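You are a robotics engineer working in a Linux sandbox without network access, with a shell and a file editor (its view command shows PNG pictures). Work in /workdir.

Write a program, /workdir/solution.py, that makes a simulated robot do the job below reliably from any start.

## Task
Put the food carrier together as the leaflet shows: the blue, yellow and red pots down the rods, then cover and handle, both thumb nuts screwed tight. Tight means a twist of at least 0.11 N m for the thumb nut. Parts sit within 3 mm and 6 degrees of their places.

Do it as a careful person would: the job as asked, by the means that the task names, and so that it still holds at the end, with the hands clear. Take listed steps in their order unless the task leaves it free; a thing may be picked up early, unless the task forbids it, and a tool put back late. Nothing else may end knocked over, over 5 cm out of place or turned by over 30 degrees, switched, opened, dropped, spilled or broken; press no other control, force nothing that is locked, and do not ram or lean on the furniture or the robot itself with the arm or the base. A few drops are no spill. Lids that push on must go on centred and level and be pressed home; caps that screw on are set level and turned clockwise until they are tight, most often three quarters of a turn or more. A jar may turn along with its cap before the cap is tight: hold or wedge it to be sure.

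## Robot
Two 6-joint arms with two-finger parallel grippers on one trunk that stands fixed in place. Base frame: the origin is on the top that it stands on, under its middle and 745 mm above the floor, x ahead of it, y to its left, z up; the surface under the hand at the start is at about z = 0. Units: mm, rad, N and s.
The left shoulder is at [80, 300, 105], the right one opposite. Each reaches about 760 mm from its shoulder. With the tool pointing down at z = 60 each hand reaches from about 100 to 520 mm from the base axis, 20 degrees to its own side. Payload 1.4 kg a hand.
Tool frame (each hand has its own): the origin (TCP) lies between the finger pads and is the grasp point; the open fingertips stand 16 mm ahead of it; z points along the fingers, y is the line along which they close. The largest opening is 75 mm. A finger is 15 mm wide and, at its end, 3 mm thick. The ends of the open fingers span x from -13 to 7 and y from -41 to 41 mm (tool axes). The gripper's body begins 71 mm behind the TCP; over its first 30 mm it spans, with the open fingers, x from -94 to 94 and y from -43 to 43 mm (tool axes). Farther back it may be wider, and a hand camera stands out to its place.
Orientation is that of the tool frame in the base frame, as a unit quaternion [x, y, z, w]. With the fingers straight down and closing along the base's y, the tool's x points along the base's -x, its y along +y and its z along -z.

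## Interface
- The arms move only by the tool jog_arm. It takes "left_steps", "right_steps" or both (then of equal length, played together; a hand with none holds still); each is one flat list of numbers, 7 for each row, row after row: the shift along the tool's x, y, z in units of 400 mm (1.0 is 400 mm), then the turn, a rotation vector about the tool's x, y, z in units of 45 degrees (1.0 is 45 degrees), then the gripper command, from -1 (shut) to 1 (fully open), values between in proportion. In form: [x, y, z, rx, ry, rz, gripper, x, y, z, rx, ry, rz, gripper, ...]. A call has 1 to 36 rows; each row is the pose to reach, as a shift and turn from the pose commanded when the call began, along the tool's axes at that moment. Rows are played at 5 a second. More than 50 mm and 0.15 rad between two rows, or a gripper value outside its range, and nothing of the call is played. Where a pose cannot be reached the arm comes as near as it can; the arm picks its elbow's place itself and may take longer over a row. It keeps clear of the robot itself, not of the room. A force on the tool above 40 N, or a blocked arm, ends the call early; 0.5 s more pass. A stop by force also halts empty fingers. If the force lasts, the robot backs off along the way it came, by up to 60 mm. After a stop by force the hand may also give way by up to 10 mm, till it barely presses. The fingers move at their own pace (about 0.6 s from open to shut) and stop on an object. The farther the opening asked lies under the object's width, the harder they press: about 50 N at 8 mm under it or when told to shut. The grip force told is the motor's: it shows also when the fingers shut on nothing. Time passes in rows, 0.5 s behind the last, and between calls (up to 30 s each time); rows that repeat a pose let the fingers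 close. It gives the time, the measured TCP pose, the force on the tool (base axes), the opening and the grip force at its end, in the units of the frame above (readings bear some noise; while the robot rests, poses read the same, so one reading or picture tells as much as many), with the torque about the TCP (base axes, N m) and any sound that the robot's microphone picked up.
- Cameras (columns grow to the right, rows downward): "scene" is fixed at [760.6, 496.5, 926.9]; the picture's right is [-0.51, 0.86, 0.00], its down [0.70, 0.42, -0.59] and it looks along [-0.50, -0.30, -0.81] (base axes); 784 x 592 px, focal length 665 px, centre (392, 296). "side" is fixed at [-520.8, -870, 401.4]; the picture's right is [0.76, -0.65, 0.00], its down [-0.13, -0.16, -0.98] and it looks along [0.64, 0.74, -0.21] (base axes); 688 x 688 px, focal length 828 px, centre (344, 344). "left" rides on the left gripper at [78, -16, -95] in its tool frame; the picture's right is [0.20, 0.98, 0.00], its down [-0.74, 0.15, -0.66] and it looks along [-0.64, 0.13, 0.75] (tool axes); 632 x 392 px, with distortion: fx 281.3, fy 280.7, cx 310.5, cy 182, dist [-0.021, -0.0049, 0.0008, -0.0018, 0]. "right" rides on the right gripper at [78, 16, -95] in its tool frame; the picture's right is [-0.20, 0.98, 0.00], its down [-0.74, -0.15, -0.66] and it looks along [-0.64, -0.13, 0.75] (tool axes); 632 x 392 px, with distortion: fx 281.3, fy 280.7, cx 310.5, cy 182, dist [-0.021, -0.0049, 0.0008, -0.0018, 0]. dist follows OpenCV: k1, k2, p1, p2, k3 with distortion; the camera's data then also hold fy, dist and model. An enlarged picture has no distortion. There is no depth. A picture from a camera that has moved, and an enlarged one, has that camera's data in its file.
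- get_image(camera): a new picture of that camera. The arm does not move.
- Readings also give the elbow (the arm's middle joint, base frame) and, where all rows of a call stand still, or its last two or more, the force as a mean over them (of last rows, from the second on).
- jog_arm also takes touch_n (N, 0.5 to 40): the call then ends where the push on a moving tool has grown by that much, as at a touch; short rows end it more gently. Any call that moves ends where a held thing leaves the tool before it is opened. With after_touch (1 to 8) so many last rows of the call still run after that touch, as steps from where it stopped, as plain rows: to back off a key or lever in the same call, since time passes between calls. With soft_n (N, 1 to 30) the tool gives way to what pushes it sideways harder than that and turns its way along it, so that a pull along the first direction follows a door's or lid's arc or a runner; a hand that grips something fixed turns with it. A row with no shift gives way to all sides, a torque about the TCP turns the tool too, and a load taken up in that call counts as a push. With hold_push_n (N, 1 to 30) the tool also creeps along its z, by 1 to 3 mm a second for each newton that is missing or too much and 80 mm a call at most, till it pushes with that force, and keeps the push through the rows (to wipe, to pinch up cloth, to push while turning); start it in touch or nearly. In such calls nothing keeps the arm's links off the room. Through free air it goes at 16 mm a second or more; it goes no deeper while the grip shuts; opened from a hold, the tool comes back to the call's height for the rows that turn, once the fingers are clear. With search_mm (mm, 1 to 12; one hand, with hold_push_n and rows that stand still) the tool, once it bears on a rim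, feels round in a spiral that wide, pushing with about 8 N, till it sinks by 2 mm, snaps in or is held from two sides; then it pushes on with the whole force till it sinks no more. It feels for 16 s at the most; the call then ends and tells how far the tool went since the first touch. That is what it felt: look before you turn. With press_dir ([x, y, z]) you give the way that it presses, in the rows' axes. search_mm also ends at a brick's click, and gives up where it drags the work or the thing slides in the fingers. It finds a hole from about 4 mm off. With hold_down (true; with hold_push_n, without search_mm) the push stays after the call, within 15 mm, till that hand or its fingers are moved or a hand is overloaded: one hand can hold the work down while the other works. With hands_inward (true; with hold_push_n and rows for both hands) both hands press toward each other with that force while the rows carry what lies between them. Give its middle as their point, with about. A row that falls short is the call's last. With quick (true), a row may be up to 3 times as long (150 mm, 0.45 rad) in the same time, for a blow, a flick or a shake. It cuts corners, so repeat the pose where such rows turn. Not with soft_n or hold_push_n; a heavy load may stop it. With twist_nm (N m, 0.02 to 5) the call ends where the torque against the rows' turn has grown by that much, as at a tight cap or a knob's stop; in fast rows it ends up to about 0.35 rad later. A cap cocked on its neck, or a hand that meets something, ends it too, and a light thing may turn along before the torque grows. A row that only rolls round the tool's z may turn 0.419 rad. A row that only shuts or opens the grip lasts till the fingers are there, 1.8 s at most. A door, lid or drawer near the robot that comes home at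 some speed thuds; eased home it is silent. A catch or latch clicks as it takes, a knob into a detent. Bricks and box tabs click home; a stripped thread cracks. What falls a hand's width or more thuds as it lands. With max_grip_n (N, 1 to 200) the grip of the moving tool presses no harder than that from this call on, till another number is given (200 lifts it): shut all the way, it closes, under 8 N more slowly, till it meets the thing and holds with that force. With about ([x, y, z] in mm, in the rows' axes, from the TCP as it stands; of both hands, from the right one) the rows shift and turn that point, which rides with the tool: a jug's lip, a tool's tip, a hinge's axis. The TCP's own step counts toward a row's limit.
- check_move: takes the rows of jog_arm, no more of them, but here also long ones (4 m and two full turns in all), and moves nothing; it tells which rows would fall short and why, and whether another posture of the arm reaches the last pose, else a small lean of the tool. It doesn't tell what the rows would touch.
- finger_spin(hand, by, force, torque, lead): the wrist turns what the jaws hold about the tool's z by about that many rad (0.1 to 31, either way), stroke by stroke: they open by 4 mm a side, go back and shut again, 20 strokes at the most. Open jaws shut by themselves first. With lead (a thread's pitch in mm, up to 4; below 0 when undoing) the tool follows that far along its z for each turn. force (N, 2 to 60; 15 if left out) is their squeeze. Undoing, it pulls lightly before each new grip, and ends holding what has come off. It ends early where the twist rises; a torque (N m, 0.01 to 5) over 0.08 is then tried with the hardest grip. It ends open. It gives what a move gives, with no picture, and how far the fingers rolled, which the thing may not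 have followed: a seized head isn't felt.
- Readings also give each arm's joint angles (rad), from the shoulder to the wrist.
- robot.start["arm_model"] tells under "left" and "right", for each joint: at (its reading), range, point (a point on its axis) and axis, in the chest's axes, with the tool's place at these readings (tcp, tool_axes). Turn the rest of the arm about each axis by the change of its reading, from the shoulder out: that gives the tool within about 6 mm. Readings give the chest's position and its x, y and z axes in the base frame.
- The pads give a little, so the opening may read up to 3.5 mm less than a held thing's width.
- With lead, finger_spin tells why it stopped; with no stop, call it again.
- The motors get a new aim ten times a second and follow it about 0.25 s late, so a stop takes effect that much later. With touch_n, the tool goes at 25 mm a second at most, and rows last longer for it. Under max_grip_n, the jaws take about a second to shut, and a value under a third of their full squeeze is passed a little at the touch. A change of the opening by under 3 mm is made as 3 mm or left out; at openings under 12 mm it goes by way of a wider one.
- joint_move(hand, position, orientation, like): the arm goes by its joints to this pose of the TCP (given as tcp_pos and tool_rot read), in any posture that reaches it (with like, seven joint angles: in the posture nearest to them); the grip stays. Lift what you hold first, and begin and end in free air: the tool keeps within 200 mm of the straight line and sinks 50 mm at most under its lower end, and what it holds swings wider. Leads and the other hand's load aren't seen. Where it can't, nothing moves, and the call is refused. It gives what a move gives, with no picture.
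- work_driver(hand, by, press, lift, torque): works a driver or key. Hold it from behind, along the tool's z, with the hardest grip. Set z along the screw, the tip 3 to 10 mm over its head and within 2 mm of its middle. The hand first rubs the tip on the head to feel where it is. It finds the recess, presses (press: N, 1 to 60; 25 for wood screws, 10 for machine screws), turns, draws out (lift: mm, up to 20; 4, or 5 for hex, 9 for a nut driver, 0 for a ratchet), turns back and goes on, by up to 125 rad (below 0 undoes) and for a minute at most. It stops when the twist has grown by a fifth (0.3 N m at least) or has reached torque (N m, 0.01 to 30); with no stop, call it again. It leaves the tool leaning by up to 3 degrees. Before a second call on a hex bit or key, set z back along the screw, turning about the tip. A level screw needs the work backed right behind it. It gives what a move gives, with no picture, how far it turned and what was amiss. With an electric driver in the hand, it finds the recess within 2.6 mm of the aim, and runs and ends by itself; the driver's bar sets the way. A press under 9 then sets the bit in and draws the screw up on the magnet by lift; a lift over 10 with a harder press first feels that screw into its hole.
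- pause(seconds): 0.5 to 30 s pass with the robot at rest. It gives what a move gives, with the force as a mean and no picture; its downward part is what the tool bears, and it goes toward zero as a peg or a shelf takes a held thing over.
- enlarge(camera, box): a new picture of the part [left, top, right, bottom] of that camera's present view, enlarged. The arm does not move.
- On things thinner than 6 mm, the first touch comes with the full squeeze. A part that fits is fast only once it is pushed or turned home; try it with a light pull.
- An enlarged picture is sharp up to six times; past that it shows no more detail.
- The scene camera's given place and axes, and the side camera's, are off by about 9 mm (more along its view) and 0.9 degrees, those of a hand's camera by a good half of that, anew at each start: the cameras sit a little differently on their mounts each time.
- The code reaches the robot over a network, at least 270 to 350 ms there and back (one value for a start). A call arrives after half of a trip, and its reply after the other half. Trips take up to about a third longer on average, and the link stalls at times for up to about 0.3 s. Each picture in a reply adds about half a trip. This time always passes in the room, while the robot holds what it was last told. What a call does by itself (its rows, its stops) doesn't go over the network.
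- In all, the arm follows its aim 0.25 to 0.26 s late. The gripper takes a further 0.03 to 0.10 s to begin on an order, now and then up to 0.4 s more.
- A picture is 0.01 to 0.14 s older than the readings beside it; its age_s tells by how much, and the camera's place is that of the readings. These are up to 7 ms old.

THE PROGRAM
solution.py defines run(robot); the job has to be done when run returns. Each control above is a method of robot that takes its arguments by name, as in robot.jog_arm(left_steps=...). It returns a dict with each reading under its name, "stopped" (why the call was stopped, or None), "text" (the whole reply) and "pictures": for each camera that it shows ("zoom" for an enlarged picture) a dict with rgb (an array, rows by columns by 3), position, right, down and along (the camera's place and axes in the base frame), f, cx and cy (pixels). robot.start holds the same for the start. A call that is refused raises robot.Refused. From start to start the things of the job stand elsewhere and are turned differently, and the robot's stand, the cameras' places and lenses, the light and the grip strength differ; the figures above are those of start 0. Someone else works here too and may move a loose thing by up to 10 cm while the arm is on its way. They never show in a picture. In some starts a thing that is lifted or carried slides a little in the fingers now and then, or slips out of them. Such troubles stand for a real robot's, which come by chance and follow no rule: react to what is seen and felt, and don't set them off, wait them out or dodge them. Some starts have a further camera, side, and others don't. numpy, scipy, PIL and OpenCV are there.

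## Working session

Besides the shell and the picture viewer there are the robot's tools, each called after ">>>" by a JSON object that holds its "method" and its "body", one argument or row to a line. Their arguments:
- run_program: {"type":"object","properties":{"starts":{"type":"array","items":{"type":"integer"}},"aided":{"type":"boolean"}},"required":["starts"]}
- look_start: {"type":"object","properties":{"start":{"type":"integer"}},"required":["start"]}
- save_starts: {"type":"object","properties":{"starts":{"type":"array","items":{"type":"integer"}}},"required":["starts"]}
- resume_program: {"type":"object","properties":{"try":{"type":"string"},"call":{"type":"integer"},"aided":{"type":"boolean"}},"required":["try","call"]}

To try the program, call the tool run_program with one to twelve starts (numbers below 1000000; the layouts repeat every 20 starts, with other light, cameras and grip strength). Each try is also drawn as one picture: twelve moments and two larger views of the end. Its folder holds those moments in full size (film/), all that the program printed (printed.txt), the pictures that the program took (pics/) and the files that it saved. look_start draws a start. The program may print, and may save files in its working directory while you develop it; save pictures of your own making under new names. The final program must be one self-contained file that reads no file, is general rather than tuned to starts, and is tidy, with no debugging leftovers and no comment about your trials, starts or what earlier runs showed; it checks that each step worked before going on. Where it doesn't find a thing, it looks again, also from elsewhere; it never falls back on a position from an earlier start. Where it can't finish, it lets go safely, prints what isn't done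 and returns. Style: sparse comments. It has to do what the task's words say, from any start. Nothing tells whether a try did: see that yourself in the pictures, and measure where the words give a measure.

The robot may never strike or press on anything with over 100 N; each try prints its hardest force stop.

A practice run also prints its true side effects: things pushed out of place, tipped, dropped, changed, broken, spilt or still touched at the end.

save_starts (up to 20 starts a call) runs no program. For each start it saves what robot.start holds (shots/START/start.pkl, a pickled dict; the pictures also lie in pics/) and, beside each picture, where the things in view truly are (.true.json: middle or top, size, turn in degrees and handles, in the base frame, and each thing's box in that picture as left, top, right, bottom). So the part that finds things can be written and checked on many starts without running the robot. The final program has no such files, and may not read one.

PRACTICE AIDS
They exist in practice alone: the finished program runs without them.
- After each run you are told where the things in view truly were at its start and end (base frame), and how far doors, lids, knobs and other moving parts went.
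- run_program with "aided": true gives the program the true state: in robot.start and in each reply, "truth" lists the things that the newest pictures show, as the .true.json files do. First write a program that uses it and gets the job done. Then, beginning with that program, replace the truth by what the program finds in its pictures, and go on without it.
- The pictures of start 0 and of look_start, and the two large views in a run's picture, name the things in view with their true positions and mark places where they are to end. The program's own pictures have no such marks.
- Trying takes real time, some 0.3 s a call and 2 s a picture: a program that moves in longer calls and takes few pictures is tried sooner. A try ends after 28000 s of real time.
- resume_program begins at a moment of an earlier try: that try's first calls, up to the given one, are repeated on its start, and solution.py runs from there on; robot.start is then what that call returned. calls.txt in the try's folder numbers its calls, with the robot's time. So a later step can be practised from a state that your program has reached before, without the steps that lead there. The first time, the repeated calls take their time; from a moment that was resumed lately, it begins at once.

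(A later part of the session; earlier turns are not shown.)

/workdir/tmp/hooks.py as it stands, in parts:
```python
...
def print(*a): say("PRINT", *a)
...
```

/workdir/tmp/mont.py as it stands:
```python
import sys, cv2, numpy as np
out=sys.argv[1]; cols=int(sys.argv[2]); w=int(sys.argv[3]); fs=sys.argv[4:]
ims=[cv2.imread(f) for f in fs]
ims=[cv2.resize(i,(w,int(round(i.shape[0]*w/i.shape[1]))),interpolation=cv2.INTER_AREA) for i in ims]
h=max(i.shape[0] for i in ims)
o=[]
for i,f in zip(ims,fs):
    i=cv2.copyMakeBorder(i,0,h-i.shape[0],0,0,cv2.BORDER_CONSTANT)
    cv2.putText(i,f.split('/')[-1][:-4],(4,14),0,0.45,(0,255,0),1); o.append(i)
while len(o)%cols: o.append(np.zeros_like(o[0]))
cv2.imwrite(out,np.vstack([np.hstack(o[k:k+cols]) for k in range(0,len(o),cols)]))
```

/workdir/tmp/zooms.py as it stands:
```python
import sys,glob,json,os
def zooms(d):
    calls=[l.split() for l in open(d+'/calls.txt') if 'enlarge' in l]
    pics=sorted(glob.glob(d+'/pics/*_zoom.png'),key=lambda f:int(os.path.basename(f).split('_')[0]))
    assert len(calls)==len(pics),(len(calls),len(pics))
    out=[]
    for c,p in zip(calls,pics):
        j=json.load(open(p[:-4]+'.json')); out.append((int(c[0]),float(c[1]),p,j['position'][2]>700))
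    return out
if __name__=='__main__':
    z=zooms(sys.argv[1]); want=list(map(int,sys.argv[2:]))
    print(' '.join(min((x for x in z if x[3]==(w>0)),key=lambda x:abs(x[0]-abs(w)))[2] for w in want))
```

>>> {"method": "run_program", "body": {
  "starts": [202,204,206,207,208,210,212,218,220,221,223,239],
  "aided": false
}}

```text
start 202: the program ran to its end; ended at 1945 s after 1002 calls; force stops 0; side effects: none; picture: runs/033_start202/film.png
truly, at the start (base frame, mm): carrier frame middle [389.0, 120.0, 76.0], turned -177.0 degrees; blue enamel pot middle [317.0, -117.0, 27.0], turned 1.0 degrees; yellow enamel pot middle [308.0, 553.0, 27.0], turned 2.0 degrees; red enamel pot middle [313.0, 403.0, 27.0], turned 2.0 degrees; enamel cover middle [319.0, -267.0, 20.0], turned 1.0 degrees; carrying handle middle [445.0, 482.0, 32.0], turned -88.0 degrees; thumb nut middle [449.0, -130.0, 13.0], turned -89.0 degrees; thumb nut middle [450.0, -210.0, 13.0], turned -89.0 degrees; cover tray middle [353.0, -192.0, 6.0], turned -89.0 degrees; pot tray middle [345.0, 479.0, 6.0], turned -88.0 degrees; food carrier leaflet middle [611.0, 113.0, 133.0], turned -90.0 degrees
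truly, at the end (base frame, mm): carrier frame middle [385.0, 125.0, 76.0], turned 169.0 degrees; blue enamel pot middle [386.0, 124.0, 27.0], turned -11.0 degrees; yellow enamel pot middle [386.0, 124.0, 67.0], turned -11.0 degrees; red enamel pot middle [385.0, 124.0, 107.0], turned -11.0 degrees; enamel cover middle [384.0, 124.0, 137.0], turned -11.0 degrees; carrying handle middle [385.0, 124.0, 164.0], turned 169.0 degrees; thumb nut middle [455.0, 111.0, 149.0], turned -166.0 degrees; thumb nut middle [314.0, 139.0, 149.0], turned -145.0 degrees; pot tray middle [345.0, 479.0, 6.0], turned -88.0 degrees; cover tray middle [353.0, -192.0, 6.0], turned -89.0 degrees; balcony door left sash middle [289.0, 741.0, 362.0], slid to 0.0 (shut 0.0, open 600.0); food carrier leaflet middle [611.0, 113.0, 133.0], turned -90.0 degrees
truly, parts that move: balcony door left sash slides from 0 (shut) to 600 (open) mm: 0 at the start, 0 to 0 on the way, 0 at the end
The food carrier is put together; the thumb nuts are tight at 0.29 and 0.27 N m.

start 204: the program ran to its end; ended at 2129 s after 1032 calls; force stops 0; side effects: none; picture: runs/033_start204/film.png
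truly, at the start (base frame, mm): carrier frame middle [394.0, 165.0, 76.0], turned -116.0 degrees; blue enamel pot middle [318.0, -89.0, 27.0], turned -1.0 degrees; yellow enamel pot middle [320.0, 587.0, 27.0], turned 0.0 degrees; red enamel pot middle [320.0, 437.0, 27.0], turned 0.0 degrees; enamel cover middle [317.0, -239.0, 20.0], turned -1.0 degrees; carrying handle middle [455.0, 512.0, 32.0], turned -90.0 degrees; thumb nut middle [450.0, -105.0, 13.0], turned -91.0 degrees; thumb nut middle [449.0, -185.0, 13.0], turned -91.0 degrees; cover tray middle [353.0, -164.0, 6.0], turned -91.0 degrees; pot tray middle [355.0, 512.0, 6.0], turned -90.0 degrees; balcony door left sash middle [289.0, 791.0, 362.0], slid to 0.0 (shut 0.0, open 600.0)
truly, at the end (base frame, mm): carrier frame middle [392.0, 159.0, 76.0], turned -147.0 degrees; blue enamel pot middle [392.0, 158.0, 27.0], turned 33.0 degrees; yellow enamel pot middle [392.0, 158.0, 67.0], turned -147.0 degrees; red enamel pot middle [391.0, 158.0, 107.0], turned 33.0 degrees; enamel cover middle [391.0, 158.0, 137.0], turned 33.0 degrees; carrying handle middle [391.0, 159.0, 164.0], turned -147.0 degrees; thumb nut middle [452.0, 198.0, 149.0], turned -112.0 degrees; thumb nut middle [331.0, 120.0, 149.0], turned -114.0 degrees; pot tray middle [355.0, 512.0, 6.0], turned -90.0 degrees; cover tray middle [353.0, -164.0, 6.0], turned -91.0 degrees; food carrier leaflet middle [607.0, 172.0, 133.0], turned -89.0 degrees; balcony door left sash middle [289.0, 791.0, 362.0], slid to 0.0 (shut 0.0, open 600.0)
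truly, parts that move: balcony door left sash slides from 0 (shut) to 600 (open) mm: 0 at the start, 0 to 0 on the way, 0 at the end
cover: it is no longer where it was
The food carrier is put together; the thumb nuts are tight at 0.27 and 0.14 N m.

start 206: the program ran to its end; ended at 1841 s after 929 calls; force stops 0; side effects: none; picture: runs/033_start206/film.png
truly, at the start (base frame, mm): carrier frame middle [367.0, 98.0, 76.0], turned 98.0 degrees; blue enamel pot middle [316.0, -105.0, 27.0], turned 0.0 degrees; yellow enamel pot middle [310.0, 547.0, 27.0], turned -2.0 degrees; red enamel pot middle [303.0, 397.0, 27.0], turned -2.0 degrees; enamel cover middle [316.0, -255.0, 20.0], turned 0.0 degrees; carrying handle middle [441.0, 467.0, 32.0], turned -92.0 degrees; thumb nut middle [448.0, -119.0, 13.0], turned -90.0 degrees; thumb nut middle [448.0, -199.0, 13.0], turned -90.0 degrees; cover tray middle [351.0, -180.0, 6.0], turned -90.0 degrees; pot tray middle [341.0, 471.0, 6.0], turned -92.0 degrees; grooved pillar middle [296.0, -313.0, -110.0], turned -90.0 degrees; grooved pillar middle [232.0, -313.0, -110.0], turned -90.0 degrees; folded teal t-shirt middle [506.0, -198.0, -127.0], turned -89.0 degrees; food carrier leaflet middle [610.0, 95.0, 133.0], turned -90.0 degrees; folded teal t-shirt middle [505.0, -206.0, -148.0], turned -91.0 degrees; linen tray middle [505.0, -203.0, -157.0], turned -90.0 degrees
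truly, at the end (base frame, mm): carrier frame middle [361.0, 94.0, 76.0], turned 84.0 degrees; blue enamel pot middle [361.0, 94.0, 27.0], turned 84.0 degrees; yellow enamel pot middle [362.0, 94.0, 67.0], turned -95.0 degrees; red enamel pot middle [362.0, 94.0, 107.0], turned -96.0 degrees; enamel cover middle [362.0, 93.0, 137.0], turned 84.0 degrees; carrying handle middle [362.0, 94.0, 164.0], turned 84.0 degrees; thumb nut middle [368.0, 165.0, 149.0], turned -135.0 degrees; thumb nut middle [354.0, 22.0, 149.0], turned 126.0 degrees; pot tray middle [342.0, 471.0, 6.0], turned -92.0 degrees; cover tray middle [351.0, -180.0, 6.0], turned -90.0 degrees; grooved pillar middle [296.0, -313.0, -110.0], turned -90.0 degrees; grooved pillar middle [232.0, -313.0, -110.0], turned -90.0 degrees; balcony door left sash middle [289.0, 741.0, 362.0], slid to 0.0 (shut 0.0, open 600.0)
truly, parts that move: balcony door left sash slides from 0 (shut) to 600 (open) mm: 0 at the start, 0 to 0 on the way, 0 at the end
The food carrier is put together; the thumb nuts are tight at 0.26 and 0.23 N m.

start 207: the program ran to its end; ended at 1756 s after 840 calls; force stops 0; side effects: none; picture: runs/033_start207/film.png
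truly, at the start (base frame, mm): carrier frame middle [376.0, 119.0, 76.0], turned -85.0 degrees; blue enamel pot middle [320.0, -133.0, 27.0], turned 0.0 degrees; yellow enamel pot middle [307.0, 571.0, 27.0], turned -1.0 degrees; red enamel pot middle [263.0, 413.0, 27.0], turned 171.0 degrees; enamel cover middle [320.0, -283.0, 20.0], turned 0.0 degrees; carrying handle middle [442.0, 495.0, 32.0], turned -91.0 degrees; thumb nut middle [452.0, -148.0, 13.0], turned -90.0 degrees; thumb nut middle [452.0, -228.0, 13.0], turned -90.0 degrees; cover tray middle [355.0, -208.0, 6.0], turned -90.0 degrees; pot tray middle [342.0, 496.0, 6.0], turned -91.0 degrees; grooved pillar middle [296.0, -313.0, -110.0], turned -90.0 degrees; food carrier leaflet middle [609.0, 135.0, 133.0], turned -90.0 degrees; grooved pillar middle [232.0, -313.0, -110.0], turned -90.0 degrees; folded teal t-shirt middle [506.0, -198.0, -127.0], turned -89.0 degrees; folded teal t-shirt middle [505.0, -206.0, -148.0], turned -91.0 degrees; linen tray middle [505.0, -203.0, -157.0], turned -90.0 degrees
truly, at the end (base frame, mm): carrier frame middle [366.0, 116.0, 76.0], turned -114.0 degrees; blue enamel pot middle [366.0, 117.0, 27.0], turned 66.0 degrees; yellow enamel pot middle [366.0, 115.0, 67.0], turned -114.0 degrees; red enamel pot middle [366.0, 116.0, 107.0], turned 65.0 degrees; enamel cover middle [366.0, 116.0, 137.0], turned 65.0 degrees; carrying handle middle [365.0, 115.0, 164.0], turned 66.0 degrees; thumb nut middle [395.0, 182.0, 149.0], turned 143.0 degrees; thumb nut middle [336.0, 51.0, 149.0], turned -71.0 degrees; cover tray middle [355.0, -208.0, 6.0], turned -90.0 degrees; grooved pillar middle [296.0, -313.0, -110.0], turned -90.0 degrees; grooved pillar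 middle [232.0, -313.0, -110.0], turned -90.0 degrees; pot tray middle [342.0, 496.0, 6.0], turned -91.0 degrees; grooved pillar middle [168.0, -313.0, -110.0], turned -90.0 degrees; pane tray middle [200.0, -203.0, -149.0], turned -90.0 degrees; folded teal t-shirt middle [506.0, -198.0, -127.0], turned -89.0 degrees; folded teal t-shirt middle [505.0, -206.0, -148.0], turned -91.0 degrees
truly, parts that move: balcony door left sash slides from 0 (shut) to 600 (open) mm: 0 at the start, 0 to 0 on the way, 0 at the end
first thumb nut: the carrier is not where it was
The food carrier is put together; the thumb nuts are tight at 0.24 and 0.22 N m.

start 208: the program ran to its end; ended at 1878 s after 947 calls; force stops 0; side effects: none; picture: runs/033_start208/film.png
truly, at the start (base frame, mm): carrier frame middle [375.0, 75.0, 76.0], turned -88.0 degrees; blue enamel pot middle [320.0, -133.0, 27.0], turned 0.0 degrees; yellow enamel pot middle [320.0, 537.0, 27.0], turned 0.0 degrees; red enamel pot middle [320.0, 387.0, 27.0], turned 0.0 degrees; enamel cover middle [320.0, -283.0, 20.0], turned 0.0 degrees; carrying handle middle [455.0, 462.0, 32.0], turned -90.0 degrees; thumb nut middle [452.0, -148.0, 13.0], turned -90.0 degrees; thumb nut middle [452.0, -228.0, 13.0], turned -90.0 degrees; cover tray middle [355.0, -208.0, 6.0], turned -90.0 degrees; pot tray middle [355.0, 462.0, 6.0], turned -90.0 degrees; food carrier leaflet middle [605.0, 127.0, 133.0], turned -90.0 degrees
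truly, at the end (base frame, mm): carrier frame middle [370.0, 70.0, 76.0], turned -102.0 degrees; blue enamel pot middle [372.0, 71.0, 27.0], turned 77.0 degrees; yellow enamel pot middle [371.0, 70.0, 67.0], turned -102.0 degrees; red enamel pot middle [371.0, 69.0, 107.0], turned -103.0 degrees; enamel cover middle [372.0, 71.0, 137.0], turned 78.0 degrees; carrying handle middle [371.0, 71.0, 164.0], turned 78.0 degrees; thumb nut middle [355.0, 0.0, 149.0], turned -76.0 degrees; thumb nut middle [386.0, 140.0, 149.0], turned -34.0 degrees; pot tray middle [355.0, 462.0, 6.0], turned -90.0 degrees; cover tray middle [355.0, -208.0, 6.0], turned -90.0 degrees; balcony door left sash middle [289.0, 741.0, 362.0], slid to 0.0 (shut 0.0, open 600.0); food carrier leaflet middle [605.0, 127.0, 133.0], turned -90.0 degrees
truly, parts that move: balcony door left sash slides from 0 (shut) to 600 (open) mm: 0 at the start, 0 to 0 on the way, 0 at the end
The food carrier is put together; the thumb nuts are tight at 0.26 and 0.26 N m.

start 210: the program ran to its end; ended at 1352 s after 614 calls; force stops 0; side effects: none; picture: runs/033_start210/film.png
truly, at the start (base frame, mm): carrier frame middle [390.0, 73.0, 76.0], turned -19.0 degrees; blue enamel pot middle [320.0, -133.0, 27.0], turned 0.0 degrees; yellow enamel pot middle [320.0, 537.0, 27.0], turned 0.0 degrees; red enamel pot middle [301.0, 380.0, 27.0], turned 13.0 degrees; enamel cover middle [320.0, -283.0, 20.0], turned 0.0 degrees; carrying handle middle [455.0, 462.0, 32.0], turned -90.0 degrees; thumb nut middle [452.0, -148.0, 13.0], turned -90.0 degrees; thumb nut middle [452.0, -228.0, 13.0], turned -90.0 degrees; cover tray middle [355.0, -208.0, 6.0], turned -90.0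 degrees; pot tray middle [355.0, 462.0, 6.0], turned -90.0 degrees; food carrier leaflet middle [605.0, 127.0, 133.0], turned -90.0 degrees; pane tray middle [200.0, -203.0, -149.0], turned -90.0 degrees
truly, at the end (base frame, mm): carrier frame middle [408.0, 88.0, 76.0], turned 16.0 degrees; blue enamel pot middle [408.0, 89.0, 28.0], turned 16.0 degrees; yellow enamel pot middle [409.0, 89.0, 68.0], turned 16.0 degrees; red enamel pot middle [409.0, 89.0, 108.0], turned 16.0 degrees; enamel cover middle [408.0, 88.0, 138.0], turned 16.0 degrees; carrying handle middle [403.0, 104.0, 161.0], turned -152.0 degrees; thumb nut middle [478.0, 108.0, 153.0], turned 99.0 degrees; thumb nut middle [339.0, 69.0, 150.0], turned 87.0 degrees; pot tray middle [355.0, 462.0, 6.0], turned -90.0 degrees; cover tray middle [355.0, -208.0, 6.0], turned -90.0 degrees; balcony door left sash middle [289.0, 741.0, 362.0], slid to 0.0 (shut 0.0, open 600.0); food carrier leaflet middle [605.0, 127.0, 133.0], turned -90.0 degrees
truly, parts that move: balcony door left sash slides from 0 (shut) to 600 (open) mm: 0 at the start, 0 to 0 on the way, 0 at the end
second thumb nut: the left arm was out of reach
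second thumb nut: the fingers missed it
second thumb nut: the fingers missed it
second thumb nut: the fingers missed it
second thumb nut: the fingers missed it
second thumb nut: the fingers missed it
Not done: the second thumb nut is not tight. Not on the rods: nothing. The nuts may not be tight.

start 212: the program ran to its end; ended at 1835 s after 914 calls; force stops 0; side effects: none; picture: runs/033_start212/film.png
truly, at the start (base frame, mm): carrier frame middle [377.0, 164.0, 76.0], turned -96.0 degrees; blue enamel pot middle [320.0, -133.0, 27.0], turned 0.0 degrees; yellow enamel pot middle [320.0, 537.0, 27.0], turned 0.0 degrees; red enamel pot middle [320.0, 387.0, 27.0], turned 0.0 degrees; enamel cover middle [320.0, -283.0, 20.0], turned 0.0 degrees; carrying handle middle [455.0, 462.0, 32.0], turned -90.0 degrees; thumb nut middle [452.0, -148.0, 13.0], turned -90.0 degrees; thumb nut middle [452.0, -228.0, 13.0], turned -90.0 degrees; cover tray middle [355.0, -208.0, 6.0], turned -90.0 degrees; pot tray middle [355.0, 462.0, 6.0], turned -90.0 degrees; grooved pillar middle [296.0, -313.0, -110.0], turned -90.0 degrees; food carrier leaflet middle [607.0, 132.0, 133.0], turned -90.0 degrees; grooved pillar middle [232.0, -313.0, -110.0], turned -90.0 degrees; folded teal t-shirt middle [506.0, -198.0, -127.0], turned -89.0 degrees; folded teal t-shirt middle [505.0, -206.0, -148.0], turned -91.0 degrees; linen tray middle [505.0, -203.0, -157.0], turned -90.0 degrees
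truly, at the end (base frame, mm): carrier frame middle [369.0, 159.0, 76.0], turned -122.0 degrees; blue enamel pot middle [370.0, 160.0, 27.0], turned 58.0 degrees; yellow enamel pot middle [369.0, 159.0, 67.0], turned -122.0 degrees; red enamel pot middle [370.0, 159.0, 107.0], turned -122.0 degrees; enamel cover middle [369.0, 159.0, 137.0], turned 58.0 degrees; carrying handle middle [369.0, 159.0, 164.0], turned -122.0 degrees; thumb nut middle [331.0, 97.0, 149.0], turned -150.0 degrees; thumb nut middle [407.0, 220.0, 149.0], turned -2.0 degrees; cover tray middle [355.0, -208.0, 6.0], turned -90.0 degrees; grooved pillar middle [296.0, -313.0, -110.0], turned -90.0 degrees; pot tray middle [355.0, 462.0, 6.0], turned -90.0 degrees; grooved pillar middle [232.0, -313.0, -110.0], turned -90.0 degrees; grooved pillar middle [168.0, -313.0, -110.0], turned -90.0 degrees; grooved pillar middle [104.0, -313.0, -110.0], turned -90.0 degrees; folded teal t-shirt middle [506.0, -198.0, -127.0], turned -89.0 degrees; pane tray middle [200.0, -203.0, -149.0], turned -90.0 degrees
truly, parts that move: balcony door left sash slides from 0 (shut) to 600 (open) mm: 0 at the start, 0 to 0 on the way, 0 at the end
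first thumb nut: it is no longer where it was
The food carrier is put together; the thumb nuts are tight at 0.19 and 0.22 N m.

start 218: the program ran to its end; ended at 1753 s after 838 calls; force stops 0; side effects: none; picture: runs/033_start218/film.png
truly, at the start (base frame, mm): carrier frame middle [376.0, 121.0, 76.0], turned -73.0 degrees; blue enamel pot middle [317.0, -146.0, 27.0], turned 0.0 degrees; yellow enamel pot middle [320.0, 537.0, 27.0], turned 0.0 degrees; red enamel pot middle [320.0, 387.0, 27.0], turned 0.0 degrees; enamel cover middle [317.0, -296.0, 20.0], turned 0.0 degrees; carrying handle middle [455.0, 462.0, 32.0], turned -90.0 degrees; thumb nut middle [449.0, -161.0, 13.0], turned -90.0 degrees; thumb nut middle [449.0, -241.0, 13.0], turned -90.0 degrees; cover tray middle [352.0, -221.0, 6.0], turned -90.0 degrees; pot tray middle [355.0, 462.0, 6.0], turned -90.0 degrees; grooved pillar middle [296.0, -313.0, -110.0], turned -90.0 degrees; food carrier leaflet middle [605.0, 127.0, 133.0], turned -90.0 degrees; grooved pillar middle [232.0, -313.0, -110.0], turned -90.0 degrees; linen tray middle [505.0, -203.0, -157.0], turned -90.0 degrees; grooved pillar middle [168.0, -313.0, -110.0], turned -90.0 degrees; pane tray middle [200.0, -203.0, -149.0], turned -90.0 degrees
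truly, at the end (base frame, mm): carrier frame middle [372.0, 119.0, 76.0], turned -85.0 degrees; blue enamel pot middle [373.0, 118.0, 27.0], turned -85.0 degrees; yellow enamel pot middle [372.0, 119.0, 67.0], turned -85.0 degrees; red enamel pot middle [373.0, 118.0, 107.0], turned -85.0 degrees; enamel cover middle [373.0, 119.0, 137.0], turned 94.0 degrees; carrying handle middle [372.0, 120.0, 164.0], turned 95.0 degrees; thumb nut middle [366.0, 191.0, 149.0], turned -101.0 degrees; thumb nut middle [378.0, 47.0, 149.0], turned -144.0 degrees; cover tray middle [352.0, -221.0, 6.0], turned -90.0 degrees; grooved pillar middle [296.0, -313.0, -110.0], turned -90.0 degrees; pot tray middle [355.0, 462.0, 6.0], turned -90.0 degrees; grooved pillar middle [232.0, -313.0, -110.0], turned -90.0 degrees; grooved pillar middle [168.0, -313.0, -110.0], turned -90.0 degrees; pane tray middle [200.0, -203.0, -149.0], turned -90.0 degrees; balcony door left sash middle [289.0, 741.0, 362.0], slid to 0.0 (shut 0.0, open 600.0); linen tray middle [505.0, -203.0, -157.0], turned -90.0 degrees
truly, parts that move: balcony door left sash slides from 0 (shut) to 600 (open) mm: 0 at the start, 0 to 0 on the way, 0 at the end
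The food carrier is put together; the thumb nuts are tight at 0.20 and 0.19 N m.

start 220: the program ran to its end; ended at 1737 s after 850 calls; force stops 0; side effects: none; picture: runs/033_start220/film.png
truly, at the start (base frame, mm): carrier frame middle [389.0, 76.0, 76.0], turned 127.0 degrees; blue enamel pot middle [320.0, -133.0, 27.0], turned 0.0 degrees; yellow enamel pot middle [308.0, 550.0, 27.0], turned 0.0 degrees; red enamel pot middle [307.0, 400.0, 27.0], turned 0.0 degrees; enamel cover middle [320.0, -283.0, 20.0], turned 0.0 degrees; carrying handle middle [442.0, 475.0, 32.0], turned -90.0 degrees; thumb nut middle [452.0, -148.0, 13.0], turned -90.0 degrees; thumb nut middle [452.0, -228.0, 13.0], turned -90.0 degrees; cover tray middle [355.0, -208.0, 6.0], turned -90.0 degrees; pot tray middle [342.0, 475.0, 6.0], turned -90.0 degrees; grooved pillar middle [296.0, -313.0, -110.0], turned -90.0 degrees; food carrier leaflet middle [605.0, 127.0, 133.0], turned -90.0 degrees; folded teal t-shirt middle [506.0, -198.0, -127.0], turned -89.0 degrees; grooved pillar middle [232.0, -313.0, -110.0], turned -90.0 degrees; folded teal t-shirt middle [505.0, -206.0, -148.0], turned -91.0 degrees; linen tray middle [505.0, -203.0, -157.0], turned -90.0 degrees
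truly, at the end (base frame, mm): carrier frame middle [377.0, 71.0, 76.0], turned 92.0 degrees; blue enamel pot middle [378.0, 70.0, 27.0], turned -88.0 degrees; yellow enamel pot middle [377.0, 70.0, 67.0], turned -89.0 degrees; red enamel pot middle [378.0, 70.0, 107.0], turned -89.0 degrees; enamel cover middle [378.0, 71.0, 137.0], turned 91.0 degrees; carrying handle middle [378.0, 72.0, 164.0], turned 91.0 degrees; thumb nut middle [380.0, -1.0, 149.0], turned -106.0 degrees; thumb nut middle [375.0, 143.0, 149.0], turned -56.0 degrees; pot tray middle [342.0, 475.0, 6.0], turned -90.0 degrees; cover tray middle [355.0, -208.0, 6.0], turned -90.0 degrees; grooved pillar middle [296.0, -313.0, -110.0], turned -90.0 degrees; grooved pillar middle [232.0, -313.0, -110.0], turned -90.0 degrees; grooved pillar middle [168.0, -313.0, -110.0], turned -90.0 degrees; balcony door left sash middle [289.0, 741.0, 362.0], slid to 0.0 (shut 0.0, open 600.0); grooved pillar middle [104.0, -313.0, -110.0], turned -90.0 degrees; green glass pane middle [140.0, -218.0, -113.0], turned -90.0 degrees
truly, parts that move: balcony door left sash slides from 0 (shut) to 600 (open) mm: 0 at the start, 0 to 0 on the way, 0 at the end
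The food carrier is put together; the thumb nuts are tight at 0.18 and 0.19 N m.

start 221: the program ran to its end; ended at 1824 s after 894 calls; force stops 0; side effects: none; picture: runs/033_start221/film.png
truly, at the start (base frame, mm): carrier frame middle [389.0, 165.0, 76.0], turned -72.0 degrees; blue enamel pot middle [320.0, -83.0, 27.0], turned 0.0 degrees; yellow enamel pot middle [305.0, 605.0, 27.0], turned 2.0 degrees; red enamel pot middle [310.0, 455.0, 27.0], turned 2.0 degrees; enamel cover middle [320.0, -233.0, 20.0], turned 0.0 degrees; carrying handle middle [443.0, 535.0, 32.0], turned -88.0 degrees; thumb nut middle [452.0, -98.0, 13.0], turned -90.0 degrees; thumb nut middle [452.0, -178.0, 13.0], turned -90.0 degrees; cover tray middle [355.0, -158.0, 6.0], turned -90.0 degrees; food carrier leaflet middle [609.0, 262.0, 133.0], turned -91.0 degrees; pot tray middle [343.0, 532.0, 6.0], turned -88.0 degrees
truly, at the end (base frame, mm): carrier frame middle [380.0, 165.0, 76.0], turned -98.0 degrees; blue enamel pot middle [381.0, 164.0, 27.0], turned -98.0 degrees; yellow enamel pot middle [381.0, 164.0, 67.0], turned -98.0 degrees; red enamel pot middle [381.0, 164.0, 107.0], turned -98.0 degrees; enamel cover middle [381.0, 164.0, 137.0], turned 82.0 degrees; carrying handle middle [381.0, 164.0, 164.0], turned 82.0 degrees; thumb nut middle [370.0, 93.0, 149.0], turned -95.0 degrees; thumb nut middle [391.0, 236.0, 149.0], turned -169.0 degrees; pot tray middle [343.0, 532.0, 6.0], turned -88.0 degrees; cover tray middle [355.0, -158.0, 6.0], turned -90.0 degrees; food carrier leaflet middle [609.0, 262.0, 133.0], turned -91.0 degrees
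truly, parts that move: balcony door left sash slides from 0 (shut) to 600 (open) mm: 0 at the start, 0 to 0 on the way, 0 at the end
The food carrier is put together; the thumb nuts are tight at 0.29 and 0.33 N m.

start 223: the program ran to its end; ended at 1975 s after 1013 calls; force stops 0; side effects: none; picture: runs/033_start223/film.png
truly, at the start (base frame, mm): carrier frame middle [400.0, 175.0, 76.0], turned 80.0 degrees; blue enamel pot middle [320.0, -133.0, 27.0], turned 0.0 degrees; yellow enamel pot middle [320.0, 537.0, 27.0], turned 0.0 degrees; red enamel pot middle [320.0, 387.0, 27.0], turned 0.0 degrees; enamel cover middle [320.0, -283.0, 20.0], turned 0.0 degrees; carrying handle middle [455.0, 462.0, 32.0], turned -90.0 degrees; thumb nut middle [452.0, -148.0, 13.0], turned -90.0 degrees; thumb nut middle [452.0, -228.0, 13.0], turned -90.0 degrees; cover tray middle [355.0, -208.0, 6.0], turned -90.0 degrees; pot tray middle [355.0, 462.0, 6.0], turned -90.0 degrees; grooved pillar middle [296.0, -313.0, -110.0], turned -90.0 degrees; food carrier leaflet middle [605.0, 127.0, 133.0], turned -90.0 degrees; grooved pillar middle [232.0, -313.0, -110.0], turned -90.0 degrees; folded teal t-shirt middle [506.0, -198.0, -127.0], turned -89.0 degrees; folded teal t-shirt middle [505.0, -206.0, -148.0], turned -91.0 degrees; linen tray middle [505.0, -203.0, -157.0], turned -90.0 degrees
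truly, at the end (base frame, mm): carrier frame middle [392.0, 175.0, 76.0], turned 61.0 degrees; blue enamel pot middle [393.0, 174.0, 27.0], turned 61.0 degrees; yellow enamel pot middle [393.0, 174.0, 67.0], turned -119.0 degrees; red enamel pot middle [392.0, 176.0, 107.0], turned -118.0 degrees; enamel cover middle [392.0, 175.0, 137.0], turned 61.0 degrees; carrying handle middle [392.0, 175.0, 164.0], turned -118.0 degrees; thumb nut middle [358.0, 112.0, 149.0], turned -78.0 degrees; thumb nut middle [427.0, 239.0, 149.0], turned 79.0 degrees; pot tray middle [355.0, 462.0, 6.0], turned -90.0 degrees; cover tray middle [355.0, -208.0, 6.0], turned -90.0 degrees; grooved pillar middle [296.0, -313.0, -110.0], turned -90.0 degrees; grooved pillar middle [232.0, -313.0, -110.0], turned -90.0 degrees; grooved pillar middle [168.0, -313.0, -110.0], turned -90.0 degrees; balcony door left sash middle [289.0, 741.0, 362.0], slid to 0.0 (shut 0.0, open 600.0); food carrier leaflet middle [605.0, 127.0, 133.0], turned -90.0 degrees
truly, parts that move: balcony door left sash slides from 0 (shut) to 600 (open) mm: 0 at the start, 0 to 0 on the way, 0 at the end
blue pot: the left arm was stopped in row 8 (left hand): the held thing left the tool; the commanded pose is now the measured one
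red pot: the left arm was stopped in row 7 (left hand): the held thing left the tool; the commanded pose is now the measured one
first thumb nut: the left arm was stopped in row 6 (left hand): the held thing left the tool; the commanded pose is now the measured one
The food carrier is put together; the thumb nuts are tight at 0.30 and 0.23 N m.

start 239: the program ran to its end; ended at 1928 s after 928 calls; force stops 0; side effects: none; picture: runs/033_start239/film.png
truly, at the start (base frame, mm): carrier frame middle [378.0, 155.0, 76.0], turned 74.0 degrees; blue enamel pot middle [320.0, -133.0, 27.0], turned 0.0 degrees; yellow enamel pot middle [320.0, 537.0, 27.0], turned 0.0 degrees; red enamel pot middle [320.0, 387.0, 27.0], turned 0.0 degrees; enamel cover middle [320.0, -283.0, 20.0], turned 0.0 degrees; carrying handle middle [455.0, 462.0, 32.0], turned -90.0 degrees; thumb nut middle [452.0, -148.0, 13.0], turned -90.0 degrees; thumb nut middle [452.0, -228.0, 13.0], turned -90.0 degrees; cover tray middle [355.0, -208.0, 6.0], turned -90.0 degrees; pot tray middle [355.0, 462.0, 6.0], turned -90.0 degrees; food carrier leaflet middle [609.0, 125.0, 133.0], turned -89.0 degrees; linen tray middle [505.0, -203.0, -157.0], turned -90.0 degrees; pane tray middle [200.0, -203.0, -149.0], turned -90.0 degrees
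truly, at the end (base frame, mm): carrier frame middle [370.0, 140.0, 76.0], turned 22.0 degrees; blue enamel pot middle [371.0, 141.0, 27.0], turned 21.0 degrees; yellow enamel pot middle [370.0, 140.0, 67.0], turned -158.0 degrees; red enamel pot middle [370.0, 141.0, 107.0], turned -159.0 degrees; enamel cover middle [369.0, 140.0, 137.0], turned 21.0 degrees; carrying handle middle [369.0, 140.0, 164.0], turned -158.0 degrees; thumb nut middle [437.0, 167.0, 149.0], turned -172.0 degrees; thumb nut middle [303.0, 113.0, 149.0], turned -137.0 degrees; pot tray middle [355.0, 462.0, 6.0], turned -90.0 degrees; cover tray middle [355.0, -208.0, 6.0], turned -90.0 degrees; balcony door left sash middle [289.0, 741.0, 362.0], slid to 0.0 (shut 0.0, open 600.0); food carrier leaflet middle [609.0, 125.0, 133.0], turned -89.0 degrees
truly, parts that move: balcony door left sash slides from 0 (shut) to 600 (open) mm: 0 at the start, 0 to 0 on the way, 0 at the end
blue pot: the right arm cannot reach
yellow pot: the left arm was stopped in row 5 (left hand): the held thing left the tool; the commanded pose is now the measured one
The food carrier is put together; the thumb nuts are tight at 0.15 and 0.18 N m.
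```

```bash
cd /workdir; cp solution.py tmp/solution_033.py; cp -r src tmp/src_v7; awk '{printf "%s:%s:%s ", $1, int($2), substr($4,1,1)} END {print ""}' runs/033_start210/calls.txt | tr ' ' '\n' | awk -F: '$1>=255' | tr '\n' ' ' | cut -c1-4200
```

```text
255:404:e 256:404:e 257:405:e 258:408:j 259:409:e 260:409:e 261:410:e 262:414:j 263:417:j 264:417:e 265:418:e 266:418:e 267:423:j 268:427:j 269:427:e 270:428:e 271:434:j 272:434:e 273:437:j 274:437:e 275:440:j 276:440:e 277:442:j 278:444:j 279:446:j 280:447:e 281:447:e 282:454:j 283:455:e 284:456:e 285:459:j 286:459:e 287:460:e 288:462:j 289:463:e 290:463:e 291:466:j 292:466:e 293:467:e 294:469:j 295:469:e 296:470:e 297:472:j 298:472:e 299:473:e 300:475:j 301:475:e 302:476:e 303:479:j 304:479:e 305:480:e 306:482:j 307:485:j 308:486:e 309:487:e 310:492:j 311:493:e 312:493:e 313:502:j 314:503:j 315:503:e 316:506:j 317:507:e 318:509:j 319:509:e 320:511:j 321:513:j 322:516:j 323:516:e 324:517:e 325:521:j 326:526:j 327:526:e 328:527:e 329:528:e 330:529:e 331:535:j 332:535:e 333:537:e 334:539:e 335:542:j 336:543:e 337:544:e 338:546:e 339:549:j 340:549:e 341:550:e 342:552:e 343:557:j 344:557:e 345:558:e 346:560:e 347:564:j 348:567:j 349:567:e 350:568:e 351:570:e 352:571:e 353:578:j 354:585:j 355:585:e 356:586:e 357:590:j 358:590:e 359:591:e 360:594:j 361:602:j 362:609:j 363:609:e 364:610:e 365:619:j 366:626:j 367:626:e 368:627:e 369:636:j 370:643:j 371:644:e 372:644:e 373:654:j 374:661:j 375:662:e 376:662:e 377:672:j 378:679:j 379:680:e 380:680:e 381:690:j 382:697:j 383:697:e 384:698:e 385:707:j 386:714:j 387:715:e 388:715:e 389:725:j 390:732:j 391:732:e 392:733:e 393:742:j 394:749:j 395:749:e 396:750:e 397:760:j 398:766:j 399:767:e 400:767:e 401:777:j 402:784:j 403:784:e 404:785:e 405:795:j 406:802:j 407:802:e 408:803:e 409:809:j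 410:811:j 411:813:j 412:814:e 413:820:j 414:821:e 415:821:e 416:826:j 417:827:e 418:827:e 419:831:j 420:833:j 421:837:j 422:841:j 423:841:e 424:841:e 425:845:j 426:849:j 427:853:j 428:853:e 429:854:e 430:860:j 431:864:j 432:864:e 433:864:e 434:868:j 435:870:j 436:874:j 437:877:j 438:878:e 439:878:e 440:882:j 441:886:j 442:890:j 443:890:e 444:890:e 445:894:j 446:898:j 447:902:j 448:903:e 449:903:e 450:907:j 451:911:j 452:915:j 453:915:e 454:915:e 455:920:j 456:923:j 457:926:j 458:931:j 459:931:e 460:931:e 461:935:j 462:937:j 463:940:j 464:942:j 465:944:p 466:945:j 467:948:j 468:952:j 469:954:j 470:955:e 471:959:e 472:962:e 473:967:e 474:970:e 475:975:e 476:978:e 477:986:j 478:986:e 479:987:e 480:988:e 481:992:j 482:993:e 483:993:e 484:997:e 485:1002:j 486:1002:e 487:1002:e 488:1006:e 489:1010:e 490:1016:j 491:1016:e 492:1016:e 493:1020:j 494:1020:e 495:1021:e 496:1024:j 497:1026:j 498:1029:j 499:1031:p 500:1032:j 501:1035:j 502:1039:j 503:1041:j 504:1042:e 505:1046:e 506:1050:e 507:1054:e 508:1058:e 509:1063:e 510:1071:j 511:1072:e 512:1072:e 513:1074:e 514:1077:e 515:1083:j 516:1084:e 517:1084:e 518:1087:j 519:1087:e 520:1088:e 521:1092:j 522:1094:j 523:1097:j 524:1099:p 525:1100:j 526:1103:j 527:1107:j 528:1109:j 529:1109:e 530:1113:e 531:1117:e 532:1120:e 533:1124:e 534:1128:e 535:1137:j 536:1138:e 537:1138:e 538:1142:e 539:1143:e 540:1151:j 541:1151:e 542:1151:e 543:1154:j 544:1155:e 545:1155:e 546:1158:j 547:1160:j 548:1163:j 549:1165:p 550:1166:j 551:1169:j 552:1173:j 553:1175:j 554:1176:e 555:1179:e 556:1183:e 557:1187:e 558:1191:e 559:1195:e 560:1203:j 561:1204:e 562:1204:e 563:1208:e 564:1209:e 565:1214:j 566:1215:e 567:1215:e 568:1218:j 569:1218:e 570:1219:e 571:1222:j 572:1224:j 573:1227:j 574:1229:p 575:1231:j 576:1233:j 577:1237:j 578:1239:j 579:1240:e 580:1243:e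 581:1247:e 582:1251:e 583:1255:e 584:1259:e 585:1269:j 586:1270:e 587:1270:e 588:1274:e 589:1275:e 590:1284:j 591:1284:e 592:1285:e 593:1288:j 594:1288:e 595:1289:e 596:1292:j 597:1294:j 598:1298:j 599:1299:p 600:1301:j 601:1304:j 602:1307:j 603:1309:j 604:1310:e 605:1314:e 606:1317:e 607:1321:e 608:1325:e 609:1329:e 610:1338:j 611:1339:e 612:1339:e 613:1343:e 614:1351:j 
```

View /workdir/runs/033_start210/film.png

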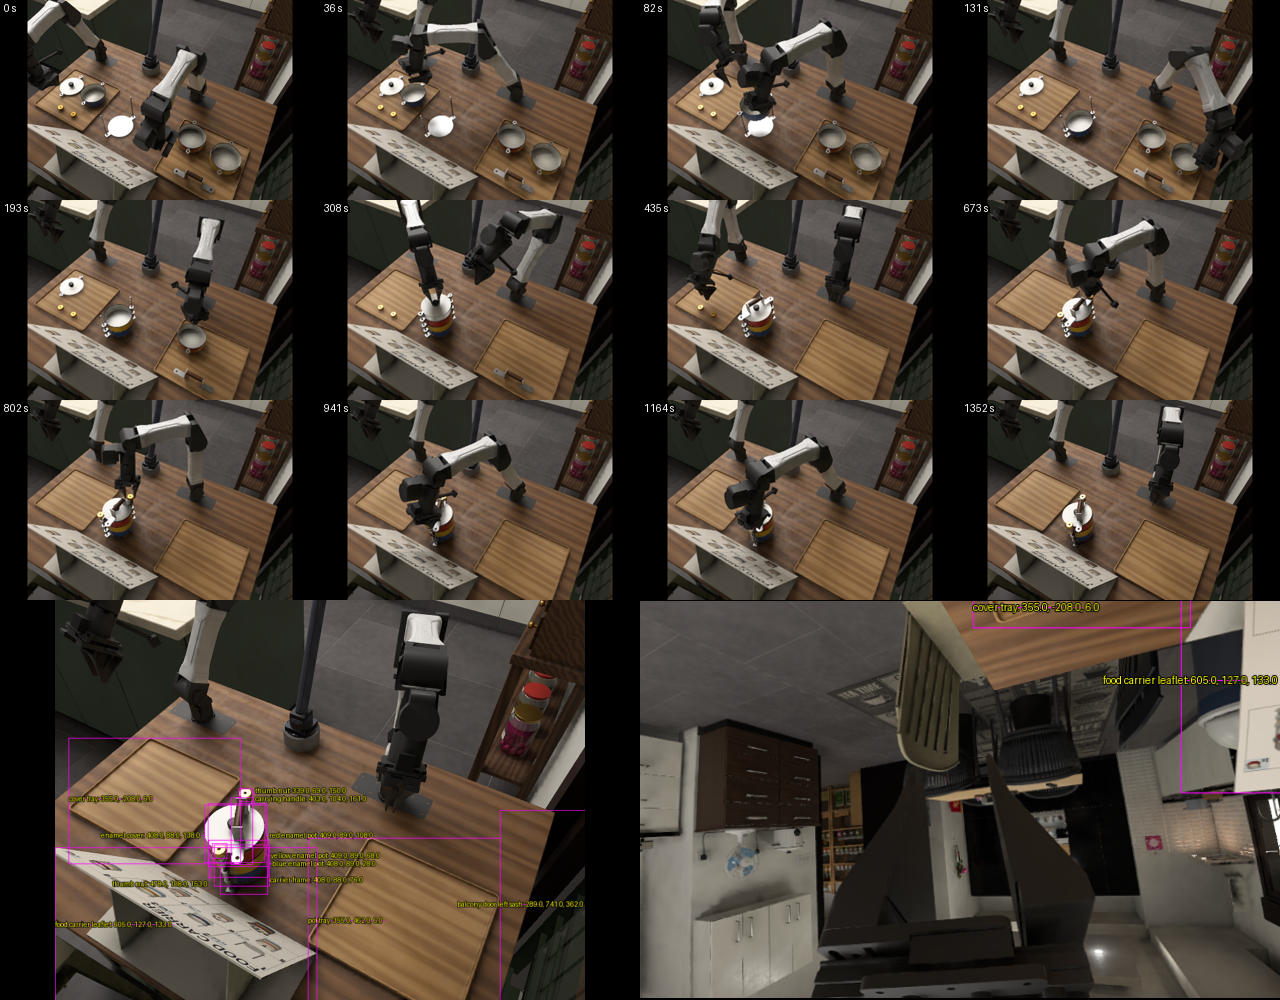

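```bash
cd /workdir && awk '{printf "%s:%s:%s ", $1, int($2), substr($4,1,1)} END {print ""}' runs/033_start210/calls.txt | tr ' ' '\n' | awk -F: '$1>=205 && $1<=268' | tr '\n' ' '; rm -f tmp/a.png; python3 tmp/mont.py tmp/a.png 5 310 $(python3 tmp/zooms.py runs/033_start210 244 248 252 256 260 265 309 328 351 355 363 407 412 417 423 432 443 453 459 471)
```

```text
205:337:e 206:338:e 207:345:j 208:345:e 209:348:j 210:348:e 211:350:j 212:351:e 213:353:j 214:354:j 215:356:j 216:357:j 217:360:j 218:360:e 219:361:e 220:367:j 221:373:j 222:374:e 223:374:e 224:375:e 225:376:e 226:378:j 227:378:e 228:379:e 229:380:e 230:382:j 231:383:e 232:383:e 233:384:e 234:386:j 235:386:e 236:387:e 237:388:e 238:390:j 239:390:e 240:390:e 241:391:e 242:393:j 243:393:e 244:394:e 245:395:e 246:397:j 247:397:e 248:397:e 249:398:e 250:400:j 251:400:e 252:401:e 253:401:e 254:403:j 255:404:e 256:404:e 257:405:e 258:408:j 259:409:e 260:409:e 261:410:e 262:414:j 263:417:j 264:417:e 265:418:e 266:418:e 267:423:j 268:427:j 
```

View /workdir/tmp/a.png

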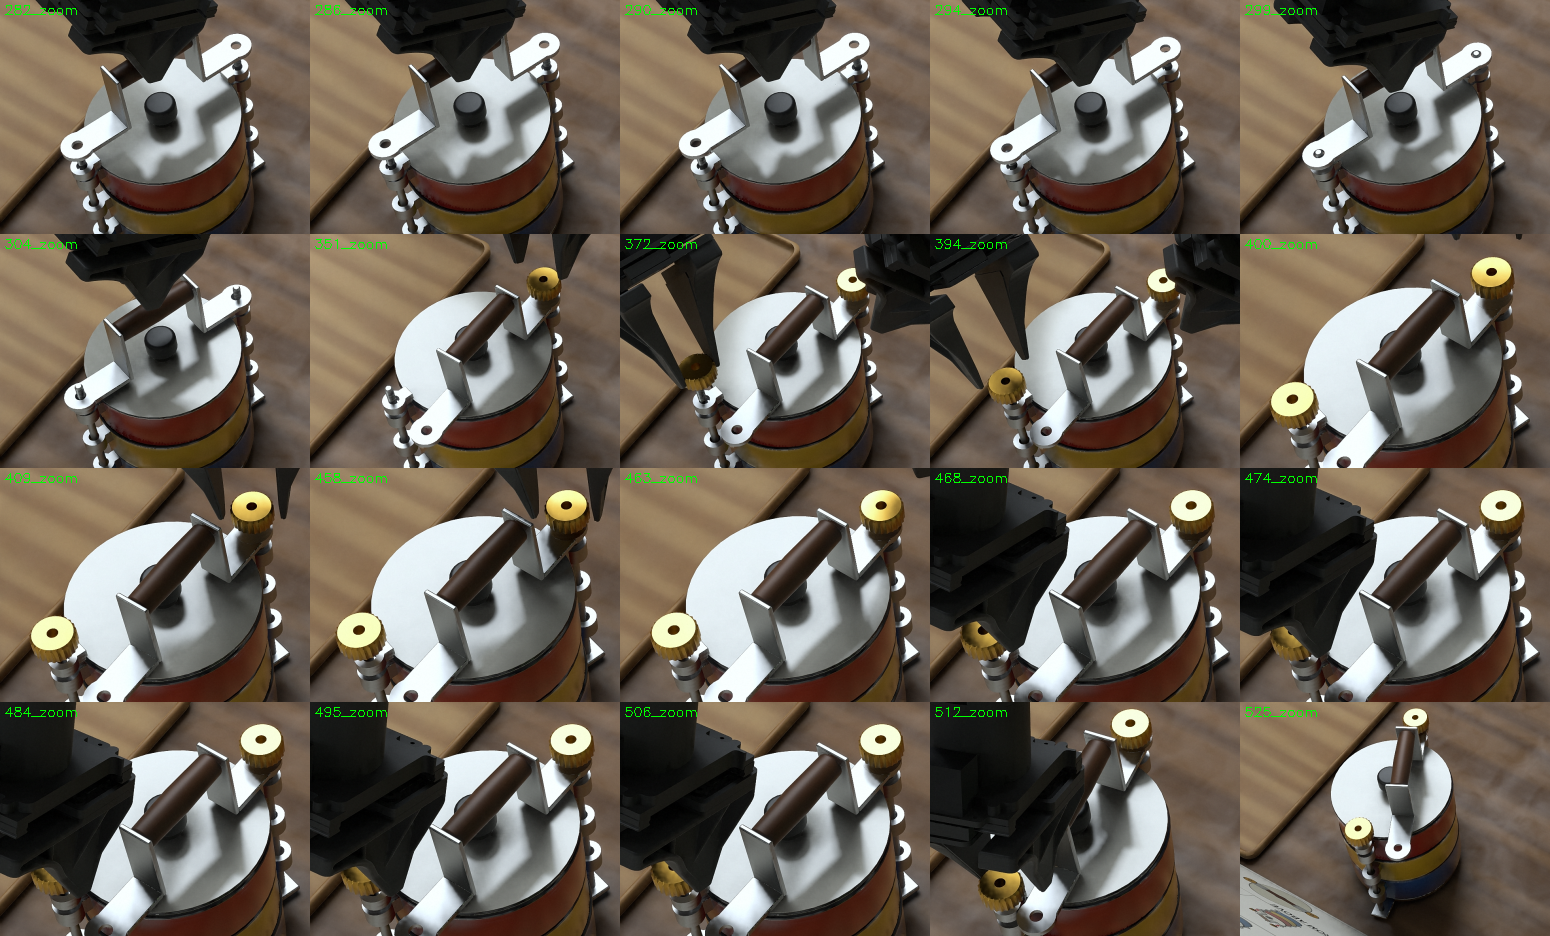

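```bash
cd /workdir && python3 - <<'E'
import sys; sys.path.insert(0,'tmp')
from zooms import zooms
z=[x for x in zooms('runs/033_start210') if 264<=x[0]<=310]
print([(c,p.split('/')[-1][:3],'S' if s else 'h') for c,t,p,s in z])
open('tmp/fl.txt','w').write(' '.join(p for c,t,p,s in z if c>=264 and (s or c in (266,281,283,286,299,302,305,308)))[:])
E
rm -f tmp/a.png; python3 tmp/mont.py tmp/a.png 5 310 $(cat tmp/fl.txt)
```

```text
[(264, '303', 'h'), (265, '304', 'S'), (266, '305', 'h'), (269, '308', 'h'), (270, '309', 'h'), (272, '312', 'h'), (274, '314', 'h'), (276, '316', 'h'), (280, '320', 'h'), (281, '321', 'h'), (283, '323', 'h'), (284, '324', 'S'), (286, '327', 'h'), (287, '328', 'S'), (289, '330', 'h'), (290, '331', 'S'), (292, '333', 'h'), (293, '334', 'S'), (295, '336', 'h'), (296, '337', 'S'), (298, '339', 'h'), (299, '340', 'S'), (301, '342', 'h'), (302, '343', 'S'), (304, '345', 'h'), (305, '346', 'S'), (308, '350', 'h'), (309, '351', 'S')]
```

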